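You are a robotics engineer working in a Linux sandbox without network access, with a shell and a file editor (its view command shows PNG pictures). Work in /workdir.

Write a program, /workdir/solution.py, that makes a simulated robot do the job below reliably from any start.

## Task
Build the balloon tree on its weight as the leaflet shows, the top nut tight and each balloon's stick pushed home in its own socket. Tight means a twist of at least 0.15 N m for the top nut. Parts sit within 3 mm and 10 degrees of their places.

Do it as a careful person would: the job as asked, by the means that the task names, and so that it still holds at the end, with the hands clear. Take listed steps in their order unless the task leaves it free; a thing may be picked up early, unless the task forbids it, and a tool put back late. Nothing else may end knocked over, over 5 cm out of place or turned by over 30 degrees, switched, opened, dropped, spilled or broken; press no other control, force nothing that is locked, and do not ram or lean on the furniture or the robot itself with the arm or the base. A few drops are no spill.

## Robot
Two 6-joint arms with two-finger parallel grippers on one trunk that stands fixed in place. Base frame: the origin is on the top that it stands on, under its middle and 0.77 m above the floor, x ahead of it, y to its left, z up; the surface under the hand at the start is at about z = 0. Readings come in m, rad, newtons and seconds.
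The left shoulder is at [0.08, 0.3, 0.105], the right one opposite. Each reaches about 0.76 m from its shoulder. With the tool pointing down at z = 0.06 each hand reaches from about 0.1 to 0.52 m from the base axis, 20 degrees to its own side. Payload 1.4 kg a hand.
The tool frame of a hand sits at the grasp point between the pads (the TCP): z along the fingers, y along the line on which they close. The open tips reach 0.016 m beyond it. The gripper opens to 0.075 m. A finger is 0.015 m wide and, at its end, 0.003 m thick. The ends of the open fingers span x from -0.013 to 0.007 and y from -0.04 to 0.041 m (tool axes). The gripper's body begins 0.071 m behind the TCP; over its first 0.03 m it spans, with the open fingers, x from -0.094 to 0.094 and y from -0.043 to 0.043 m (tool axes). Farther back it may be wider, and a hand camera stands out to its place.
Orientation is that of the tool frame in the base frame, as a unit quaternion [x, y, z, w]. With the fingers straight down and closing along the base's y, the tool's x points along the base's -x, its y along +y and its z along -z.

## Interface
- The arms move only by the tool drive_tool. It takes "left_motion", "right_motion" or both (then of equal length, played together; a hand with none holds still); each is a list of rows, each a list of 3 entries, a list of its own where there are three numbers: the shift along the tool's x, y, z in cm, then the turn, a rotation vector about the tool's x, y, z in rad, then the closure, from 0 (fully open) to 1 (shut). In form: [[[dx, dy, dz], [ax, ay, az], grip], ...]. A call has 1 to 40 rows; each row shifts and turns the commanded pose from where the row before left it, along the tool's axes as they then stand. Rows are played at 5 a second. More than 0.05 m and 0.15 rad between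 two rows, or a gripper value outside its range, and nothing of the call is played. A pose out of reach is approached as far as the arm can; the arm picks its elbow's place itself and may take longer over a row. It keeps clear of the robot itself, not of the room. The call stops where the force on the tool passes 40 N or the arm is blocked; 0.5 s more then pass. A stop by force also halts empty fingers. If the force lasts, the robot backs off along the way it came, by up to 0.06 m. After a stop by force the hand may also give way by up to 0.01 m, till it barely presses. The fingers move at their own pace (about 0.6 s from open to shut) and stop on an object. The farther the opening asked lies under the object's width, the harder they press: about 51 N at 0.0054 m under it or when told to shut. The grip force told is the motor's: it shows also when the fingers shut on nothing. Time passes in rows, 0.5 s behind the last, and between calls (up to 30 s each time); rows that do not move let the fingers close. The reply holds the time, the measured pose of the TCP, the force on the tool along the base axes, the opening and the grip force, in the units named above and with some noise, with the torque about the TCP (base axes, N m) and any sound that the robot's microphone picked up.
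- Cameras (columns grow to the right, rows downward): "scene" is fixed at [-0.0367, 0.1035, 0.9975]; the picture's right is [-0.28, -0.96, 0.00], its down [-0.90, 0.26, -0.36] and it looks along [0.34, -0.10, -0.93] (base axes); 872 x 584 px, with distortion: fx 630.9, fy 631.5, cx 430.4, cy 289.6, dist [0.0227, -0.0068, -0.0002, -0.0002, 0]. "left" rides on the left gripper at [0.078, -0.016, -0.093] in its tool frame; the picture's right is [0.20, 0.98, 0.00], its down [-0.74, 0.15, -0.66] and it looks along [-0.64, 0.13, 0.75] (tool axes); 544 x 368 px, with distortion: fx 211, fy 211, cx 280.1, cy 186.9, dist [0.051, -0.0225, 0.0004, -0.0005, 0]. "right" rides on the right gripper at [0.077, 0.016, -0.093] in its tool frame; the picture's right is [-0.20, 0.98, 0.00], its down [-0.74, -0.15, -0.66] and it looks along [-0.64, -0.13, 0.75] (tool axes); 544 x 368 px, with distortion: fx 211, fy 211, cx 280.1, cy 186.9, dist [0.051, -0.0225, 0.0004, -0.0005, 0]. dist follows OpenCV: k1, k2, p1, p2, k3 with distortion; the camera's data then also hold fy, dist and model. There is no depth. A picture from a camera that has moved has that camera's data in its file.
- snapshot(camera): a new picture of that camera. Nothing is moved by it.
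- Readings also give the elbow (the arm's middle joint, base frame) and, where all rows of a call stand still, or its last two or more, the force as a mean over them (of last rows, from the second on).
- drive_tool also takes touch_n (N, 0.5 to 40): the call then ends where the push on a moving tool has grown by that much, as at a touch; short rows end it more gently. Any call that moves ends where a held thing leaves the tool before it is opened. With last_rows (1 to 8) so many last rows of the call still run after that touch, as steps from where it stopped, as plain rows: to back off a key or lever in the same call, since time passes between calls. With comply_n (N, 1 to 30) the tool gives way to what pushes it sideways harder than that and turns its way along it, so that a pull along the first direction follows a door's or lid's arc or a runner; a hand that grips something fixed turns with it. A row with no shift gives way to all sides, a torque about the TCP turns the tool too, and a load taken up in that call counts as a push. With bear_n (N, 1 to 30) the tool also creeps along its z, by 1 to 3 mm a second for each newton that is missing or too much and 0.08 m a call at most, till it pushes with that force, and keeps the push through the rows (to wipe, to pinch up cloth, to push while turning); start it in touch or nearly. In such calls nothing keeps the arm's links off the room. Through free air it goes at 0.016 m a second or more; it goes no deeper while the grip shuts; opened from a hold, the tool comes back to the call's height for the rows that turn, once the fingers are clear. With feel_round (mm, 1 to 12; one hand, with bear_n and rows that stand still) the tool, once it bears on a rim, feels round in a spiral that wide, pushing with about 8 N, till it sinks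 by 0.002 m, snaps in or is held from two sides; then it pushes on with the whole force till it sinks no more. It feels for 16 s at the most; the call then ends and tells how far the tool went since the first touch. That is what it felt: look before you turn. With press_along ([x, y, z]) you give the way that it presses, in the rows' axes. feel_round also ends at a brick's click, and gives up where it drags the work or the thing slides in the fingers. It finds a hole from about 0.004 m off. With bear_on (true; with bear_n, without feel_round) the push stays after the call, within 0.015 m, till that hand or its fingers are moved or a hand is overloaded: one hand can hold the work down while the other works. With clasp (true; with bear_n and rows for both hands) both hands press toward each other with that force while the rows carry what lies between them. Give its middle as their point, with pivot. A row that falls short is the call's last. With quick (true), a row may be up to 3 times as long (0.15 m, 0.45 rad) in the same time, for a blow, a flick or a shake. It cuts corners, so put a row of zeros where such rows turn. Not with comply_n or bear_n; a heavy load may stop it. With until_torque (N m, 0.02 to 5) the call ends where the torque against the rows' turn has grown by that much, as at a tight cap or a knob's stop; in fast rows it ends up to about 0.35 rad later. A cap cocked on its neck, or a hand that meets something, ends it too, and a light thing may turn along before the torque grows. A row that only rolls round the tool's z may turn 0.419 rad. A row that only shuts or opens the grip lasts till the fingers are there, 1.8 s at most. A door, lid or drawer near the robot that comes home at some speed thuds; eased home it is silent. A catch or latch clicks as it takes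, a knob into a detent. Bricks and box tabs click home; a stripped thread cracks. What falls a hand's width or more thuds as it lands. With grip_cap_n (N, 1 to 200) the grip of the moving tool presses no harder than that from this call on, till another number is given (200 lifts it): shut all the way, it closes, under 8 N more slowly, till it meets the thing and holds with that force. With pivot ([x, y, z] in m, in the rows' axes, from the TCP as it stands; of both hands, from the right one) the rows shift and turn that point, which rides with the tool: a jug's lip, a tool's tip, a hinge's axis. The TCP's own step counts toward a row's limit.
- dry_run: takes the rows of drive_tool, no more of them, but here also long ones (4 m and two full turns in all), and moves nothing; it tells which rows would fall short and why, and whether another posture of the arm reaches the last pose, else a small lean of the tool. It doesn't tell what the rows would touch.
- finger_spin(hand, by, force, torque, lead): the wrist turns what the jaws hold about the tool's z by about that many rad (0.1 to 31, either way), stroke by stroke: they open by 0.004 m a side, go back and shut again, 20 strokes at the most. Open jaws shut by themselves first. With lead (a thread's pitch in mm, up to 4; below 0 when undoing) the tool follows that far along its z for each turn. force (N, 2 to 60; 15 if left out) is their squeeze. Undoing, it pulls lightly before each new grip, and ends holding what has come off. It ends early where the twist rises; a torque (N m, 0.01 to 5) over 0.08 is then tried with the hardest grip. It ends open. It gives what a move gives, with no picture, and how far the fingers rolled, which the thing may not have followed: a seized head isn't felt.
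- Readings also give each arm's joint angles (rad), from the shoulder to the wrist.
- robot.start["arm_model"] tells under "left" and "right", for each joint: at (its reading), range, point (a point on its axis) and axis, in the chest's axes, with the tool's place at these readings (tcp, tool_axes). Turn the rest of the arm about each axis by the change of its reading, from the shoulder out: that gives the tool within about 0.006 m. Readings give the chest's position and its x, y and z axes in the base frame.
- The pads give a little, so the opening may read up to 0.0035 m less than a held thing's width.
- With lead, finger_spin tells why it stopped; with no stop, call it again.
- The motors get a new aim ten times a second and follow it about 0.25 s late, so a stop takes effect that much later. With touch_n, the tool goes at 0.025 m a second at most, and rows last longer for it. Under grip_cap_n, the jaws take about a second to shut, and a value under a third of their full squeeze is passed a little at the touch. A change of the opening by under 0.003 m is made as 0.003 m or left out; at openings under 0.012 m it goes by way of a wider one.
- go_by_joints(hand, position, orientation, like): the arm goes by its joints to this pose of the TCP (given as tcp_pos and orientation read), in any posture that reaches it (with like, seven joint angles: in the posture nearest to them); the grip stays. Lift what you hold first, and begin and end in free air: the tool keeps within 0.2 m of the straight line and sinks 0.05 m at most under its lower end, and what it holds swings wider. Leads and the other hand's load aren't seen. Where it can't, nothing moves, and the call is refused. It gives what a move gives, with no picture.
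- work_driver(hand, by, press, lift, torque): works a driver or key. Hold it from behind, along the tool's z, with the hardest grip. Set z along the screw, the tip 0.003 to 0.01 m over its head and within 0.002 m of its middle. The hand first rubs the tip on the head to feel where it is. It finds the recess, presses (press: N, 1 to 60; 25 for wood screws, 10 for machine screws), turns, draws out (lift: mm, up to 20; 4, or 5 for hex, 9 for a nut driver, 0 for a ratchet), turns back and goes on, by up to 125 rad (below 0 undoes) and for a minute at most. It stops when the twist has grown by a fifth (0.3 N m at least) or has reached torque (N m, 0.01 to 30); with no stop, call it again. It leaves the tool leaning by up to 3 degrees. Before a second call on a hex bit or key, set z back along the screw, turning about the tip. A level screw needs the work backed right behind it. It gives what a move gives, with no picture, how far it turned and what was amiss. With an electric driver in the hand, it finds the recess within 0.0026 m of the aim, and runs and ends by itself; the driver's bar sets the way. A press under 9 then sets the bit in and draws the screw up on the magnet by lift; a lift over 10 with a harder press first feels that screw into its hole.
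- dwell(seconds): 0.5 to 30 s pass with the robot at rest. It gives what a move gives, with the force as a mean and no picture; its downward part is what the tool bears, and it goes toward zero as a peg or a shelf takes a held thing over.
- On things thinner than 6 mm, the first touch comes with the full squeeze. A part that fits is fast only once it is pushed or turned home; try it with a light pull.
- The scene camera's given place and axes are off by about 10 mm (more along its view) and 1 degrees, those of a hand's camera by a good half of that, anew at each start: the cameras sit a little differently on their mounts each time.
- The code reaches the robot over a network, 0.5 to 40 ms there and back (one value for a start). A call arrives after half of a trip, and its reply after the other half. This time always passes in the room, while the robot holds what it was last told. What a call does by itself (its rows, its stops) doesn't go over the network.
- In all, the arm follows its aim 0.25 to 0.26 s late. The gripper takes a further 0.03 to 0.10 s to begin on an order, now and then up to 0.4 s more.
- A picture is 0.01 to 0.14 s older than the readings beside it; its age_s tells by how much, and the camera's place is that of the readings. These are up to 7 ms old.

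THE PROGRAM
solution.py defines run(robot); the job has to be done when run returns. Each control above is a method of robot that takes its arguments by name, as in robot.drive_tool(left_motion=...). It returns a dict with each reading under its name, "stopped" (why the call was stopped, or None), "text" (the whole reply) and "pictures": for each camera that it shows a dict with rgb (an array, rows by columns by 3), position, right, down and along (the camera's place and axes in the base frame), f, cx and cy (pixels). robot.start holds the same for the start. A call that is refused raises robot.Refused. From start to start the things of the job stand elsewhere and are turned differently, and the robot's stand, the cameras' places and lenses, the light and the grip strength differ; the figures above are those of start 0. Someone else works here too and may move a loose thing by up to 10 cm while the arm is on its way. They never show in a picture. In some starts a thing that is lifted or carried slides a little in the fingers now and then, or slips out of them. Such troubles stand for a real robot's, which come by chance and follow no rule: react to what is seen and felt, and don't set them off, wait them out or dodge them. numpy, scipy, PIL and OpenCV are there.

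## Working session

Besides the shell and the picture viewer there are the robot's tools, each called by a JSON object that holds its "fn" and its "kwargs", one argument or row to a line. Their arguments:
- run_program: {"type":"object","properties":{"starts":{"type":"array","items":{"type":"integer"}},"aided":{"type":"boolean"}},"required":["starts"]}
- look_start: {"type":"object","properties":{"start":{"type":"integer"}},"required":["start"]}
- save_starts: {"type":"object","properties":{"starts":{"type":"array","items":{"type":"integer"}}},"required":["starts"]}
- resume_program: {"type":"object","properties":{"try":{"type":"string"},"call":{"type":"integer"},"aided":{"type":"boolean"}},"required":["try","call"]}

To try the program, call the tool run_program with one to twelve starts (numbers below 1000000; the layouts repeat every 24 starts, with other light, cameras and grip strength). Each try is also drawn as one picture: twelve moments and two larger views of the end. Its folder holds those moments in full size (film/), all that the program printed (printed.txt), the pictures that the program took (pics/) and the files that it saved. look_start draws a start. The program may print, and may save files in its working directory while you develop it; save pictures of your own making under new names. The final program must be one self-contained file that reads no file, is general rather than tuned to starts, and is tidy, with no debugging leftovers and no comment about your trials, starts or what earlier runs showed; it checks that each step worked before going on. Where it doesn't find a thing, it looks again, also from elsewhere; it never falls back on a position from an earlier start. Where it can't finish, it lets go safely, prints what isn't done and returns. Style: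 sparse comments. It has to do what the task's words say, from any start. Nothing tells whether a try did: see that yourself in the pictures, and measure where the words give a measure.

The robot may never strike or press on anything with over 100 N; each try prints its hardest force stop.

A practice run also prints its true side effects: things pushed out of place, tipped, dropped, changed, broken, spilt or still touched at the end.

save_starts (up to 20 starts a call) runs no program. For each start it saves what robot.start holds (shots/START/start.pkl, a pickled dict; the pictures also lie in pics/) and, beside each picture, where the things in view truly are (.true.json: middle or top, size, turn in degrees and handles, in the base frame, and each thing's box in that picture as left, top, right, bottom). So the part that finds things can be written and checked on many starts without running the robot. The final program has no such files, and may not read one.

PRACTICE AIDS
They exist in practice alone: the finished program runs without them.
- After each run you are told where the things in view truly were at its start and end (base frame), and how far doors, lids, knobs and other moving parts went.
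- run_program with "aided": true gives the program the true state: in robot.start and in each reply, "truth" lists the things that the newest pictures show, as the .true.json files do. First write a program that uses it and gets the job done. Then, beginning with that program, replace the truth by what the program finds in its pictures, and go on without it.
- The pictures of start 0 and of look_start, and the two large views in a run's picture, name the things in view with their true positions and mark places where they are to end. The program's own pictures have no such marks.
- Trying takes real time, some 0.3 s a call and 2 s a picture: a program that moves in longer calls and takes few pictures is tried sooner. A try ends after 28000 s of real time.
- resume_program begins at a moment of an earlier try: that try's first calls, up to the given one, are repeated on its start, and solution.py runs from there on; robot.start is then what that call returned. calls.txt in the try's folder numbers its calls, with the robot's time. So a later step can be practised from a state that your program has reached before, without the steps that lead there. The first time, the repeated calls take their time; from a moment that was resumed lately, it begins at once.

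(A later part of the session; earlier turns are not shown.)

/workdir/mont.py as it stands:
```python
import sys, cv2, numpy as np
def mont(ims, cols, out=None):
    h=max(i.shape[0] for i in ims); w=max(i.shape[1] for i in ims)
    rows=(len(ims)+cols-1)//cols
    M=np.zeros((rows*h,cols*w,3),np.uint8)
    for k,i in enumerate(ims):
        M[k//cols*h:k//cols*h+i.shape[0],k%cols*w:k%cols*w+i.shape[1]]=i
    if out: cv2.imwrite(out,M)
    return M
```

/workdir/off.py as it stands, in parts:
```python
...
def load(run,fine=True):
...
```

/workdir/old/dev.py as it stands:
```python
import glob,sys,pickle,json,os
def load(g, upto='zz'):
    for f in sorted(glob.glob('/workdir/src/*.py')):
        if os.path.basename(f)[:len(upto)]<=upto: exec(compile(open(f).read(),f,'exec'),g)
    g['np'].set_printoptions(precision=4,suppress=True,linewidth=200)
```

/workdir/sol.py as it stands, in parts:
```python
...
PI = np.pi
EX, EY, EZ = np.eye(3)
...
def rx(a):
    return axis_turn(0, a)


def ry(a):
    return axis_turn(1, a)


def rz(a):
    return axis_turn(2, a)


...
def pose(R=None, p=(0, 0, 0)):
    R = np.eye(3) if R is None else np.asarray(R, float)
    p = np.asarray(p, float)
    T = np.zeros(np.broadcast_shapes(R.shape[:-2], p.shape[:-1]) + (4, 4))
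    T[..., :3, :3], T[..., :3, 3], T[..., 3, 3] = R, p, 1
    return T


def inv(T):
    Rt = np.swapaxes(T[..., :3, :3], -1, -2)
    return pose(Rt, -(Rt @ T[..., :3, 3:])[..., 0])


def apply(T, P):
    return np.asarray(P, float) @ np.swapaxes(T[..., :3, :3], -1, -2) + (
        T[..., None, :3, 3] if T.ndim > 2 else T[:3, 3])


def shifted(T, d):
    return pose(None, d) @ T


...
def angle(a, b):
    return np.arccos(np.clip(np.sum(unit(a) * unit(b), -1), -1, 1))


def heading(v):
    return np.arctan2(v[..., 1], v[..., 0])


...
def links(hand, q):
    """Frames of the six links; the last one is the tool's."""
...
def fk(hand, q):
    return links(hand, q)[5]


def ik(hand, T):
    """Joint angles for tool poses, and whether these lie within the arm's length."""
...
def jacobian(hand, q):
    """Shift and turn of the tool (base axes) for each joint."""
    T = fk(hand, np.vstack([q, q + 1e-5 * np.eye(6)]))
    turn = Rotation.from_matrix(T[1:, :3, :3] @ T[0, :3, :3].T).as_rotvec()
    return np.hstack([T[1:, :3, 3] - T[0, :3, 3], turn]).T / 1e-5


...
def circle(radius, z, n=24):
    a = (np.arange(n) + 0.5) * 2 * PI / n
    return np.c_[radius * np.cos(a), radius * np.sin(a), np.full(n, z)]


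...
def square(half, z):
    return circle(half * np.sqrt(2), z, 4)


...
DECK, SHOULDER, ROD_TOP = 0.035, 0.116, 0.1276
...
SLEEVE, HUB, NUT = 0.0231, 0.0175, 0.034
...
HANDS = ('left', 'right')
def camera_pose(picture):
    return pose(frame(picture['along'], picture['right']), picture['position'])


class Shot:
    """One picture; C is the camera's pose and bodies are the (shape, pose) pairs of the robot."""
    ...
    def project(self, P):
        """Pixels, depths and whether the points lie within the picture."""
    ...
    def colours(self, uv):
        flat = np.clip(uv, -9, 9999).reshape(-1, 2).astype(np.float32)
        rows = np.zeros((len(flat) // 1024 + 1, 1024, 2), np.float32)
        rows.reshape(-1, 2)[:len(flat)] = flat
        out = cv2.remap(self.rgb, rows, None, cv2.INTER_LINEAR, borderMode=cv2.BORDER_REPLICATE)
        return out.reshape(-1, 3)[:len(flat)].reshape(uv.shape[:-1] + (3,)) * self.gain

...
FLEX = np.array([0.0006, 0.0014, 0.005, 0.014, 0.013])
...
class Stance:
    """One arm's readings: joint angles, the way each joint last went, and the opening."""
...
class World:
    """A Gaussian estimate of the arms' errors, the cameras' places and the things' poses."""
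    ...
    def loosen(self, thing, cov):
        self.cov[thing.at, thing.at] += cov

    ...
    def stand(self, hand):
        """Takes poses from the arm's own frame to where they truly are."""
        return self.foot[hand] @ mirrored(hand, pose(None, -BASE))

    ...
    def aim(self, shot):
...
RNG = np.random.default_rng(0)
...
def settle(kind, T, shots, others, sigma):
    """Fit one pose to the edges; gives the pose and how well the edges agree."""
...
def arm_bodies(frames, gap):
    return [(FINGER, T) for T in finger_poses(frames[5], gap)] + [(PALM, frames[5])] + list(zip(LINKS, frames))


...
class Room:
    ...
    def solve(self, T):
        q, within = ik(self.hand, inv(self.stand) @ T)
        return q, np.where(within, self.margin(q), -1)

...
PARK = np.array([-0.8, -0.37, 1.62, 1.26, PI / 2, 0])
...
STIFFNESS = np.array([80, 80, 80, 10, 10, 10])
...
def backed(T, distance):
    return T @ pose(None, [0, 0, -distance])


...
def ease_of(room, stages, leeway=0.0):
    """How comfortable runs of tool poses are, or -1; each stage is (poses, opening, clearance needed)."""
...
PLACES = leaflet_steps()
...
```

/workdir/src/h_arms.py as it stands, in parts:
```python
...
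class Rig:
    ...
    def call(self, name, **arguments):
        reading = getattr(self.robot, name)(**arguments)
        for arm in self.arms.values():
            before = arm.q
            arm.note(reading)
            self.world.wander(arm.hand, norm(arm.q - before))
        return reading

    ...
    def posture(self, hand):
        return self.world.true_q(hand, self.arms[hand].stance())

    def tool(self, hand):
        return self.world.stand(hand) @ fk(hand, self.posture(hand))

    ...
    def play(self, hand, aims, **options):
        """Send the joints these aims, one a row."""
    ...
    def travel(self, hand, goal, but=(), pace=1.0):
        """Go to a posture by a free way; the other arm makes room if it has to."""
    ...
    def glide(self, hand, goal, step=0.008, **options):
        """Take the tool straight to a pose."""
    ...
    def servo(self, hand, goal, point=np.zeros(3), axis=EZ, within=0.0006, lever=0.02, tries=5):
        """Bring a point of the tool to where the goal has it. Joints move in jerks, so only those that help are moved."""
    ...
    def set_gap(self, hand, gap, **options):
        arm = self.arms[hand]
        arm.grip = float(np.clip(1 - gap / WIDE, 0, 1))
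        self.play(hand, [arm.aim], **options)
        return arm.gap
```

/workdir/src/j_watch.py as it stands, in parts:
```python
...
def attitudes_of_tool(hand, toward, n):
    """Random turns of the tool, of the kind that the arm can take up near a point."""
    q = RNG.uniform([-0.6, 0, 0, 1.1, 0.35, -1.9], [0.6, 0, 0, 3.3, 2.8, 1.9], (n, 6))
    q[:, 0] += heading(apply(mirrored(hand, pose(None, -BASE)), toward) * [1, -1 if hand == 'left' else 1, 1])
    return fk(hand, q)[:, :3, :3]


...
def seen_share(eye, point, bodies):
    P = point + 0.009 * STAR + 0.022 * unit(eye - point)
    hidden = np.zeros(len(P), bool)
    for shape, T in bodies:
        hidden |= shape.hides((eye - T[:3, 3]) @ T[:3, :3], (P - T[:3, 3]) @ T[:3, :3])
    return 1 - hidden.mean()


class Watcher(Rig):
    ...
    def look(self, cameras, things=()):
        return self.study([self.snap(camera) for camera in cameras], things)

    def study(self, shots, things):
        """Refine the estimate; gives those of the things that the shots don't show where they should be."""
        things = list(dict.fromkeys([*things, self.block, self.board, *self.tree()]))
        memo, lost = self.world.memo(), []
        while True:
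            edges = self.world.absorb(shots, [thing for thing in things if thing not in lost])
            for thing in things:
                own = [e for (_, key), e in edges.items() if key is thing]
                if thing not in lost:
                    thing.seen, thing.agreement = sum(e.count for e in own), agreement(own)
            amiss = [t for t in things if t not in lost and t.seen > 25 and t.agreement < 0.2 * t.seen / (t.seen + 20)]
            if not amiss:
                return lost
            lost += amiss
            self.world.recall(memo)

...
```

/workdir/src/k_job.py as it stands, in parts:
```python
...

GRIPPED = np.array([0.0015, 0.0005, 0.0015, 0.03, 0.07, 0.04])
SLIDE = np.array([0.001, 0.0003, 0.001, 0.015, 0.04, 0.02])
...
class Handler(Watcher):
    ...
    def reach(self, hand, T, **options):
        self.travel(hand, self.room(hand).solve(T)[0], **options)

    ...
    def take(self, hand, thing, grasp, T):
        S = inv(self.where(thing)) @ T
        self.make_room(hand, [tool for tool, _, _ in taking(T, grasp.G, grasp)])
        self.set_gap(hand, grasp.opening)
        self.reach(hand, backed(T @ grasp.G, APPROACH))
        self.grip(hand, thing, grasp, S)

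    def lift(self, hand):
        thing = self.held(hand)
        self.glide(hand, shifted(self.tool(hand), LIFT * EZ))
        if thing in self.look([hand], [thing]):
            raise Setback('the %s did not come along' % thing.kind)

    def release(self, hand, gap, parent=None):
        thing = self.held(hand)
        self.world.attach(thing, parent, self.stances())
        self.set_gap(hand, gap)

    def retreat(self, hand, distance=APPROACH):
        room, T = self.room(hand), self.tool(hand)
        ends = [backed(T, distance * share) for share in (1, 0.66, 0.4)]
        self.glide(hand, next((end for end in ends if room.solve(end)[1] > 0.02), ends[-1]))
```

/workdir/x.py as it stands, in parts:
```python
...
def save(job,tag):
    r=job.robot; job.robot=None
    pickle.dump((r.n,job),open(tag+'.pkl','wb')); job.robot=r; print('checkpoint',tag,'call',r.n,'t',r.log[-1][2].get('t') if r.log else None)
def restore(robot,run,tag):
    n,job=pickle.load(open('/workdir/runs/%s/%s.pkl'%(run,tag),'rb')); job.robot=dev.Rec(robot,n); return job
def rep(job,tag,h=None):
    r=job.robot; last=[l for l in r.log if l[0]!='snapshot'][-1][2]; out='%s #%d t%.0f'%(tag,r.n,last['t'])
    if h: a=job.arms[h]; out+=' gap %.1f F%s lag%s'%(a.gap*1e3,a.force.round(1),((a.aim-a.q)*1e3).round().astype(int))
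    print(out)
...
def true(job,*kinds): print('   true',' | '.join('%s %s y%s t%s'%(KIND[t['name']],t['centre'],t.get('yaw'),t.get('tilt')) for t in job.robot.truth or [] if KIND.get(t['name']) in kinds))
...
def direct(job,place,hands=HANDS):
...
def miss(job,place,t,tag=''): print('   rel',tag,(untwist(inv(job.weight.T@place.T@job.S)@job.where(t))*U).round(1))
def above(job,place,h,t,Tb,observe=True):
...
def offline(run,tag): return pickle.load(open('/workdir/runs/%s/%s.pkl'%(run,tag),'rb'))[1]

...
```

View /workdir/v/a.png

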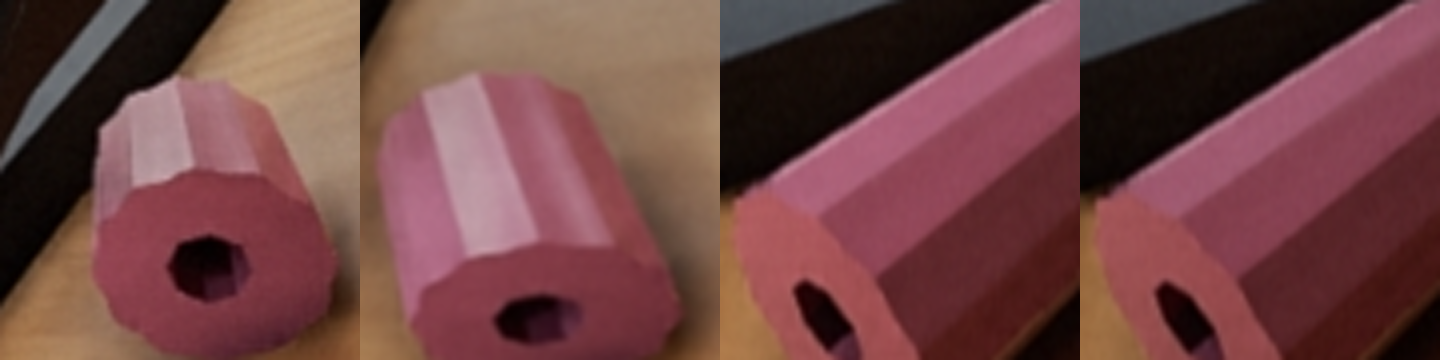

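```bash
cd /workdir && cat >> x.py <<'E'
def shot_of(run,n,cam):
    import json; f='/workdir/runs/%s/pics/%03d_%s'%(run,n,cam); p=json.load(open(f+'.json')); p['rgb']=cv2.imread(f+'.png')[...,::-1]; return p
E
cat > t32.py <<'E'
from x import *
from mont import mont
job=offline('022_start21','hub2'); t=[t for t in job.world.things if t.kind=='nut'][0]; ims=[]
print({k:v for k,v in shot_of('022_start21',281,'right').items() if k!='rgb'})
for n in (281,284,286,288):
    p=shot_of('022_start21',n,'right'); C=camera_pose(p); tool=C@inv(World.__new__(World).__class__ and job.world.mount['right'])
    s=Shot('right',p,None); 
    # nominal mount from start
    import json; p0=shot_of('012_start21',0,'right'); st=pickle.load(open('shots/21/start.pkl','rb'))
    m0=inv(pose(Rotation.from_quat(st['right_orientation']).as_matrix(),st['right_tcp_pos']))@camera_pose(st['pictures']['right'])
    q=ik('right',C@inv(m0))[0]; s.stance={'right':Stance('right',q,np.zeros(6),.014),'left':Stance('left',PARK,np.zeros(6),.014)}; job.world.aim(s)
    T,a=settle('nut',t.T,[s],[],[.002,.002,.001,.01,.01,.05]); e=1 if (s.C[:3,3]-T[:3,3])@T[:3,2]>0 else -1
    g=np.linspace(-.015,.015,300); P=np.stack(np.meshgrid(g,g,[e*NUT/2]),-1)[:,:,0]; im=(s.colours(s.project(apply(T,P.reshape(-1,3)))[0]).reshape(300,300,3)[...,::-1]**.6*255).astype(np.uint8).copy()
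    for r in (32,42,127): cv2.circle(im,(150,150),r,(0,255,0),1)
    ims.append(im); print(e,a)
mont(ims,4,'v/a.png')
E
python t32.py
```

```text
{'position': [0.1567, -0.3838, 0.0596], 'right': [-0.6148, 0.5569, 0.5585], 'down': [0.5042, -0.2671, 0.8213], 'along': [0.6065, 0.7865, -0.1166], 'f': 211.0, 'cx': 280.1, 'cy': 186.9, 'fy': 211.0, 'dist': [0.051, -0.0225, 0.0004, -0.0005, 0], 'model': 'radial', 'age_s': 0.036}
1 0.40204193121435255
1 0.3026919753570466
1 0.316584713063645
1 0.303918654044821
```

View /workdir/v/a.png

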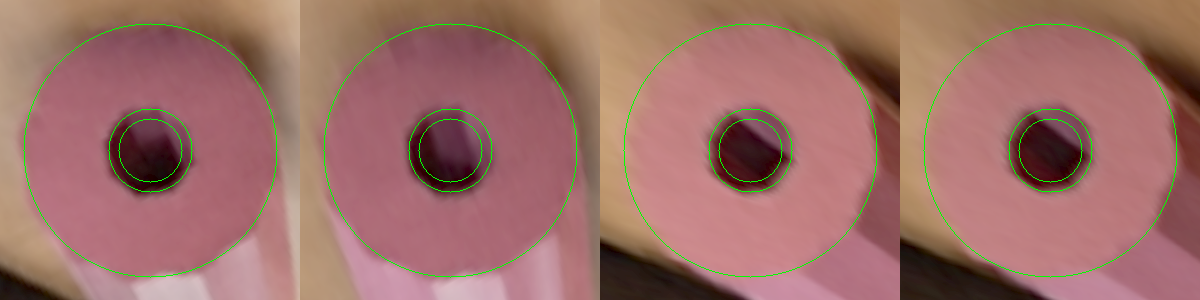

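```bash
cd /workdir
python - <<'E'
s=open('src/j_watch.py').read()
s=s.replace('''            amiss = [t for t in things if t not in lost and t.seen > 25''','''            amiss = [t for t in things if t not in lost and t.parent is not self.weight and t.seen > 25''')
open('src/j_watch.py','w').write(s)
E
cat >> src/k_job.py <<'E'

    def relax(self, hand):
        """Take the commanded pose back to where the arm stands."""
        arm = self.arms[hand]
        q, T = arm.q, fk(hand, arm.q)
        self.call('go_by_joints', hand=hand, position=T[:3, 3].tolist(),
                  orientation=Rotation.from_matrix(T[:3, :3]).as_quat().tolist(), like=np.insert(q, 2, 0).tolist())
        arm.aim = q

    def brace_poses(self, hand, point, keep_off, against=np.zeros(3)):
        """Poses, in the weight's frame, in which the shut fingertips stand on its deck; best first."""
        n, W = 5000, self.weight.T
        R = attitudes_of_tool(hand, W[:3, 3], n)
        R = R[R[:, 2, 2] < -0.55]
        spots = apply(W, np.c_[RNG.uniform(-1, 1, (len(R), 2)) * [0.054, 0.059], np.full(len(R), DECK)])
        tools = pose(R, spots - R @ TIP)
        room = self.room(hand, gap=0)
        room.bodies += keep_off
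        ease = ease_of(room, [(shifted(tools, 0.012 * EZ), 0, 0.006), (shifted(backed(tools, 0.03), 0.012 * EZ), 0, 0.01)])
        C = tools @ self.world.mount[hand]
        x, y, z = apply(inv(C), point[None])[:, 0].T
        worth = ease + 0.3 * ((np.abs(x) < z) & (y > -0.75 * z) & (y < 0.2 * z)) - 0.4 * R[:, :, 2] @ (EZ + against)
        order = np.flatnonzero(ease > 0)
        order, bodies = order[np.argsort(-worth[order])][:20], self.bodies((hand,))
        return inv(W) @ tools[sorted(order, key=lambda i: -worth[i] - 0.3 * seen_share(C[i, :3, 3], point, bodies))]

    def brace(self, hand, G, force):
        self.set_gap(hand, 0.003)
        self.reach(hand, shifted(backed(self.weight.T @ G, 0.03), 0.012 * EZ))
        self.look([hand])
        self.glide(hand, shifted(self.weight.T @ G, 0.012 * EZ))
        self.glide(hand, self.weight.T @ G, 0.003)
        self.lean(hand, force)

    def lean(self, hand, force):
        """Build up a force at the tool, from where it stands."""
        arm = self.arms[hand]
        effort = force @ jacobian(hand, self.posture(hand))[:3]
        goal = arm.q + effort * (1 / STIFFNESS + np.r_[0, FLEX])
        return self.play(hand, np.linspace(arm.aim, goal, 2 + int(np.abs(goal - arm.aim).max() / 0.03))[1:])
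E
sed -i 's/^GRIPPED = /TIP = np.array([0.001, 0, 0.016])\nGRIPPED = /' src/k_job.py
cat >> x.py <<'E'
def sweep_of(job,h,tools,gap): return [b for T in tools for b in arm_bodies(job.world.stand(h)@links(h,job.room(h).solve(T)[0]),gap)]
E
cat > exp3.py <<'E'
from x import *
@guarded
def run(robot,box):
    job=box["job"]=restore(robot,'022_start21','hub2'); w=job.weight; place=PLACES[5]
    t=[t for t in job.world.things if t.kind=='nut'][0]; t.T=t.T@pose(rx(PI))
    h,t,g,Ta,Tb=direct(job,place)
    job.take(h,t,g,Ta); rep(job,'gripped',h); job.lift(h)
    above(job,place,h,t,Tb); save(job,'nut')
    for up in (.010,.006,.002):
        job.glide(h,goal(job,place,t,up),step=.002); rep(job,'down',h); miss(job,place,t,up)
    job.relax(h); miss(job,place,t); job.look(HANDS,[t]); miss(job,place,t); true(job,'nut')
    job.release(h,.038,w); job.retreat(h); job.world.loosen(t,np.diag(np.square([.002,.002,.003,.1,.1,.1]))); job.look(HANDS,[t]); miss(job,place,t); true(job,'nut')
    job.travel('right',PARK); save(job,'stood')
E
python -c "import x"
```

```text
(no output)
```

{"fn": "resume_program", "kwargs": {
  "try": "022_start21",
  "call": 234,
  "aided": true
}}

```text
start 21: the program ran to its end; ended at 375 s after 37 calls; force stops 0; side effects: none; picture: runs/023_start21/film.png
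truly, at the start (base frame, m): balloon weight middle [0.306, 0.058, 0.064], turned -51.0 degrees; pegged bow middle [0.23, -0.213, 0.025], turned -90.0 degrees; spacer sleeve middle [0.282, -0.089, 0.03], turned -60.0 degrees; four-socket hub middle [0.38, -0.131, 0.032], turned -90.0 degrees; spacer sleeve middle [0.45, -0.157, 0.012], turned -151.0 degrees; two-socket hub middle [0.356, -0.242, 0.03], turned 74.0 degrees; pink heart balloon middle [0.272, 0.355, 0.073], turned -85.0 degrees; pink heart balloon middle [0.342, 0.216, 0.073], turned -74.0 degrees; teal round balloon middle [0.196, 0.32, 0.076], turned -89.0 degrees; teal round balloon middle [0.413, 0.248, 0.076], turned -89.0 degrees; purple heart balloon middle [0.197, 0.214, 0.073], turned -89.0 degrees; purple heart balloon middle [0.341, 0.32, 0.073], turned -67.0 degrees; gold star balloon middle [0.414, 0.358, 0.07], turned -89.0 degrees; top nut middle [0.257, -0.301, 0.013], turned -63.0 degrees; balloon block middle [0.307, 0.285, 0.011], turned -89.0 degrees; hub board middle [0.305, -0.168, 0.009], turned -90.0 degrees
truly, at the end (base frame, m): balloon weight middle [0.231, 0.021, 0.064], turned -88.0 degrees; pegged bow middle [0.183, 0.02, 0.042], turned 2.0 degrees; four-socket hub middle [0.231, 0.021, 0.072], turned 2.0 degrees; spacer sleeve middle [0.231, 0.021, 0.087], turned -57.0 degrees; two-socket hub middle [0.232, 0.021, 0.111], turned 91.0 degrees; pink heart balloon middle [0.272, 0.355, 0.073], turned -85.0 degrees; pink heart balloon middle [0.342, 0.216, 0.073], turned -74.0 degrees; teal round balloon middle [0.196, 0.32, 0.076], turned -89.0 degrees; teal round balloon middle [0.413, 0.248, 0.076], turned -89.0 degrees; purple heart balloon middle [0.197, 0.214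, 0.073], turned -89.0 degrees; purple heart balloon middle [0.341, 0.32, 0.073], turned -67.0 degrees; gold star balloon middle [0.414, 0.358, 0.07], turned -89.0 degrees; top nut middle [0.231, 0.021, 0.141], turned 72.0 degrees; balloon block middle [0.307, 0.285, 0.011], turned -89.0 degrees; hair roller middle [0.25, -0.704, 0.133], turned -180.0 degrees; hair roller middle [0.3, -0.704, 0.133], turned -180.0 degrees
top nut (np.float64(1.06), 'right', 'body a72 z0')
   look #237 r: nut 61/0.41 weight 9/0.23
   look #239 r: nut 79/0.39
gripped #242 t338 gap 24.8 F[ 5.2  1.1 -0.1] lag[ -5 -16   7  -8  13  -9]
   look #244 r: nut 81/0.39
   look #249 r+l: nut 138/0.46 weight 75/0.59 hub4 133/0.55 hub2 257/0.61 sleeve 44/0.53
   rel  [-1.8  3.4 21.   0.2  0.   0.3]
   servo 0.68 in 3
   look #255 r+l: nut 135/0.50 weight 81/0.56 hub4 173/0.57 hub2 257/0.62 sleeve 50/0.58
   rel  [ 0.7  0.2 15.2 -0.8  0.2 -1.7]
   servo 0.58 in 3
   look #260 r+l: nut 128/0.49 weight 82/0.57 hub4 177/0.57 hub2 257/0.62 sleeve 49/0.53
   rel  [ 0.3  0.1 13.6 -0.8  1.  -2. ]
checkpoint nut call 260 t None
down #261 t363 gap 24.8 F[-2.9  0.1  3.6] lag[-14  14  10   2 -35 -33]
   rel 0.01 [ 0.4  1.1  8.2 -0.2  0.2 -0.8]
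down #262 t364 gap 24.8 F[0.6 2.6 7.2] lag[-13  19  19  24 -27 -35]
   rel 0.006 [ 0.1  1.2  8.2  0.   0.2 -0.5]
down #263 t365 gap 24.8 F[ 0.5 -0.6  8. ] lag[-11  24  22  -6 -19 -40]
   rel 0.002 [-0.   1.7  7.9  0.5 -0.1 -0.3]
   rel  [-0.   1.5  8.2  0.5 -0.1 -0.3]
   look #266 l+r: nut 104/0.43 weight 77/0.60 hub4 187/0.53 hub2 259/0.58 sleeve 59/0.47
   rel  [ 0.   1.3  8.3  0.4 -0.3 -0.5]
   true nut [0.231, 0.021, 0.141] y71.0 t0
   look #270 l+r: nut 129/0.51 weight 86/0.63 hub4 190/0.57 hub2 255/0.60 sleeve 50/0.52
   rel  [ 0.8  0.3  8.1 -0.2 -0.1  6.2]
   true nut [0.231, 0.021, 0.141] y72.0 t0
checkpoint stood call 271 t 374.8
```

```bash
cd /workdir
cat > exp3.py <<'E'
from x import *
@guarded
def run(robot,box):
    job=box["job"]=restore(robot,'023_start21','stood'); w=job.weight; place=PLACES[5]; h,o='left','right'
    t=[t for t in job.world.things if t.kind=='nut'][0]; room=job.room(h,(o,t)); c=apply(w.T,[0,0,.146])
    az=heading(c-job.world.stand(h)@[.06,.3,0,1] [:4][0:4] [0:4] if 0 else c-[.06,.3,0])
    for tilt in np.radians(np.arange(0,14)):
        T=pose(rz(az)@ry(PI-tilt),c); q,m=room.solve(T)
        if m>.03: break
    print('tilt',np.degrees(tilt),q,m)
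    job.travel(h,PARK)
    G=job.brace_poses(o,c,sweep_of(job,h,[T@pose(rz(a)) for a in np.linspace(-2,2,9)],.04)); print(len(G),G[0][:3,3],np.degrees(angle(G[0][:3,2],-EZ)))
    job.brace(o,G[0],np.array([0,0,-12.])); rep(job,'braced',o)
    job.set_gap(h,.04); up=pose(rz(az)@ry(PI-tilt-.2),c+[0,0,.04])
    job.reach(h,up); job.look(HANDS,[t]); c=apply(w.T,[0,0,.146]); T[:3,3]=c; job.glide(h,T,.004); job.servo(h,T,within=.001,tries=2); rep(job,'round nut',h); job.look(HANDS,[t]); miss(job,place,t); true(job,'nut','weight')
    save(job,'round')
    for k in range(2):
        r=job.call('finger_spin',hand=h,by=6.28,force=12,lead=1.5); rep(job,'spun',h); rep(job,'  other',o); print(job.arms[h].q,job.tool(h)[:3,3]-c)
        job.world.loosen(t,np.diag(np.square([.0003,.0003,.002,.01,.01,.1]))); job.look(HANDS,[t]); miss(job,place,t); true(job,'nut','weight')
E
python -c "import x"
```

```text
(no output)
```

{"fn": "resume_program", "kwargs": {
  "try": "023_start21",
  "call": 271,
  "aided": true
}}

```text
start 21: the program ran to its end; ended at 520 s after 21 calls; force stops 0; side effects: wj weight is still touched; wj hub high is still touched; picture: runs/024_start21/film.png
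truly, at the start (base frame, m): balloon weight middle [0.306, 0.058, 0.064], turned -51.0 degrees; pegged bow middle [0.23, -0.213, 0.025], turned -90.0 degrees; spacer sleeve middle [0.282, -0.089, 0.03], turned -60.0 degrees; four-socket hub middle [0.38, -0.131, 0.032], turned -90.0 degrees; spacer sleeve middle [0.45, -0.157, 0.012], turned -151.0 degrees; two-socket hub middle [0.356, -0.242, 0.03], turned 74.0 degrees; pink heart balloon middle [0.272, 0.355, 0.073], turned -85.0 degrees; pink heart balloon middle [0.342, 0.216, 0.073], turned -74.0 degrees; teal round balloon middle [0.196, 0.32, 0.076], turned -89.0 degrees; teal round balloon middle [0.413, 0.248, 0.076], turned -89.0 degrees; purple heart balloon middle [0.197, 0.214, 0.073], turned -89.0 degrees; purple heart balloon middle [0.341, 0.32, 0.073], turned -67.0 degrees; gold star balloon middle [0.414, 0.358, 0.07], turned -89.0 degrees; top nut middle [0.257, -0.301, 0.013], turned -63.0 degrees; balloon block middle [0.307, 0.285, 0.011], turned -89.0 degrees; hub board middle [0.305, -0.168, 0.009], turned -90.0 degrees
truly, at the end (base frame, m): balloon weight middle [0.231, 0.021, 0.064], turned -88.0 degrees; pegged bow middle [0.183, 0.019, 0.042], turned 2.0 degrees; spacer sleeve middle [0.231, 0.022, 0.046], turned 178.0 degrees; four-socket hub middle [0.231, 0.021, 0.072], turned 2.0 degrees; spacer sleeve middle [0.231, 0.021, 0.087], turned -59.0 degrees; two-socket hub middle [0.232, 0.021, 0.111], turned 92.0 degrees; pink heart balloon middle [0.272, 0.355, 0.073], turned -85.0 degrees; pink heart balloon middle [0.342, 0.216, 0.073], turned -74.0 degrees; teal round balloon middle [0.196, 0.32, 0.076], turned -89.0 degrees; teal round balloon middle [0.413, 0.248, 0.076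], turned -89.0 degrees; purple heart balloon middle [0.197, 0.214, 0.073], turned -89.0 degrees; purple heart balloon middle [0.341, 0.32, 0.073], turned -67.0 degrees; gold star balloon middle [0.414, 0.358, 0.07], turned -89.0 degrees; top nut middle [0.231, 0.021, 0.141], turned -25.0 degrees; hub board middle [0.305, -0.168, 0.009], turned -90.0 degrees; balloon block middle [0.307, 0.285, 0.011], turned -89.0 degrees
tilt 0.0 [1.0455 0.3926 1.2733 1.4885 1.549  0.0096] 0.09683830526025194
6 [0.0584 0.0232 0.0461] 46.00974217904351
   look #275 r: weight 159/0.61 bow 75/0.42 nut 71/0.42 hub4 167/0.67 hub2 109/0.64 sleeve 29/0.49 sleeve 23/0.15
braced #278 t391 gap 2.9 F[-0.9  0.5 11.3] lag[ -1  36  32  19 169 -38]
   look #282 l+r: nut 132/0.44 weight 245/0.39 bow 122/0.34 hub4 296/0.39 hub2 214/0.46 sleeve 43/0.26 sleeve 33/0.17
round nut #284 t400 gap 39.6 F[-5.1  7.3 -4.6] lag[ -4  12  -5   3   9 -17]
   look #286 l+r: nut 139/0.40 weight 275/0.43 bow 141/0.40 hub4 294/0.39 hub2 218/0.47 sleeve 41/0.27 sleeve 27/0.15
   rel  [ 0.7  0.2  8.1  0.3 -0.5  6.6]
   true weight [0.231, 0.021, 0.064] y-88.0 t0 | nut [0.231, 0.021, 0.141] y72.0 t0
checkpoint round call 286 t None
  #287 finger_spin: None | fingers rolled: 1.902 / strokes: 5
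spun #287 t467 gap 73.4 F[ 2.5 -5.4  3.9] lag[-150  238 -408  134  -21 2006]
  other #287 t467 gap 2.9 F[-0.  -0.3 11.1] lag[  0  39  32  17 165 -39]
[ 1.1814  0.1625  1.6652  1.3202  1.5779 -2.0466] [-0.0004 -0.0005 -0.0303]
   look #289 l+r: nut 113/0.49 weight 267/0.43 bow 76/0.23 hub4 319/0.43 hub2 175/0.44 sleeve 43/0.28 sleeve 36/0.11
   rel  [ 0.7  0.   8.4  0.4 -0.5  5.7]
   true weight [0.231, 0.021, 0.064] y-88.0 t0 | nut [0.231, 0.021, 0.141] y-34.0 t0
  #290 finger_spin: the arm has no room for the strokes | fingers rolled: 0.052 / strokes: 3 / stopped: the arm has no room for the strokes
spun #290 t520 gap 71.6 F[ 1.2 -3.4  2.9] lag[-151  245 -466  190  -25 2006]
  other #290 t520 gap 2.9 F[-0.6  0.3 11. ] lag[  0  40  32  15 164 -38]
[ 1.1826  0.1555  1.7231  1.2639  1.5827 -2.0466] [-0.0002  0.0012 -0.0425]
   look #292 l+r: nut 102/0.50 weight 262/0.42 bow 74/0.22 hub4 297/0.44 hub2 166/0.49 sleeve 28/0.15 sleeve 36/0.10
   rel  [ 0.9 -0.   8.5 -0.  -0.3  8. ]
   true weight [0.231, 0.021, 0.064] y-88.0 t0 | nut [0.231, 0.021, 0.141] y-25.0 t0
```

```bash
cd /workdir && ls && wc -l src/*.py x.py dev.py exp3.py
```

```text
__pycache__
armarm.pkl
armarm2.pkl
cams.pkl
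colours.pkl
dev.py
dim.json
exp0.py
exp1.py
exp2.py
exp3.py
exp4.py
mont.py
off.py
old
pics
runs
shots
sol.py
solution.py
src
start0
t13.py
t15.py
t20.py
t21.py
t22.py
t23.py
t24.py
t25.py
t26.py
t27.py
t28.py
t29.py
t30.py
t31.py
t32.py
t33.py
truth.py
v
vw.py
x.py
  175 src/a_geom.py
   43 src/b0_paint.py
  140 src/b1_shape.py
  153 src/c_models.py
  162 src/d_sight.py
  208 src/e_world.py
  276 src/f_find.py
  148 src/g_room.py
  207 src/h_arms.py
  133 src/i_plan.py
  108 src/j_watch.py
  110 src/k_job.py
   82 x.py
   32 dev.py
   19 exp3.py
 1996 total
```

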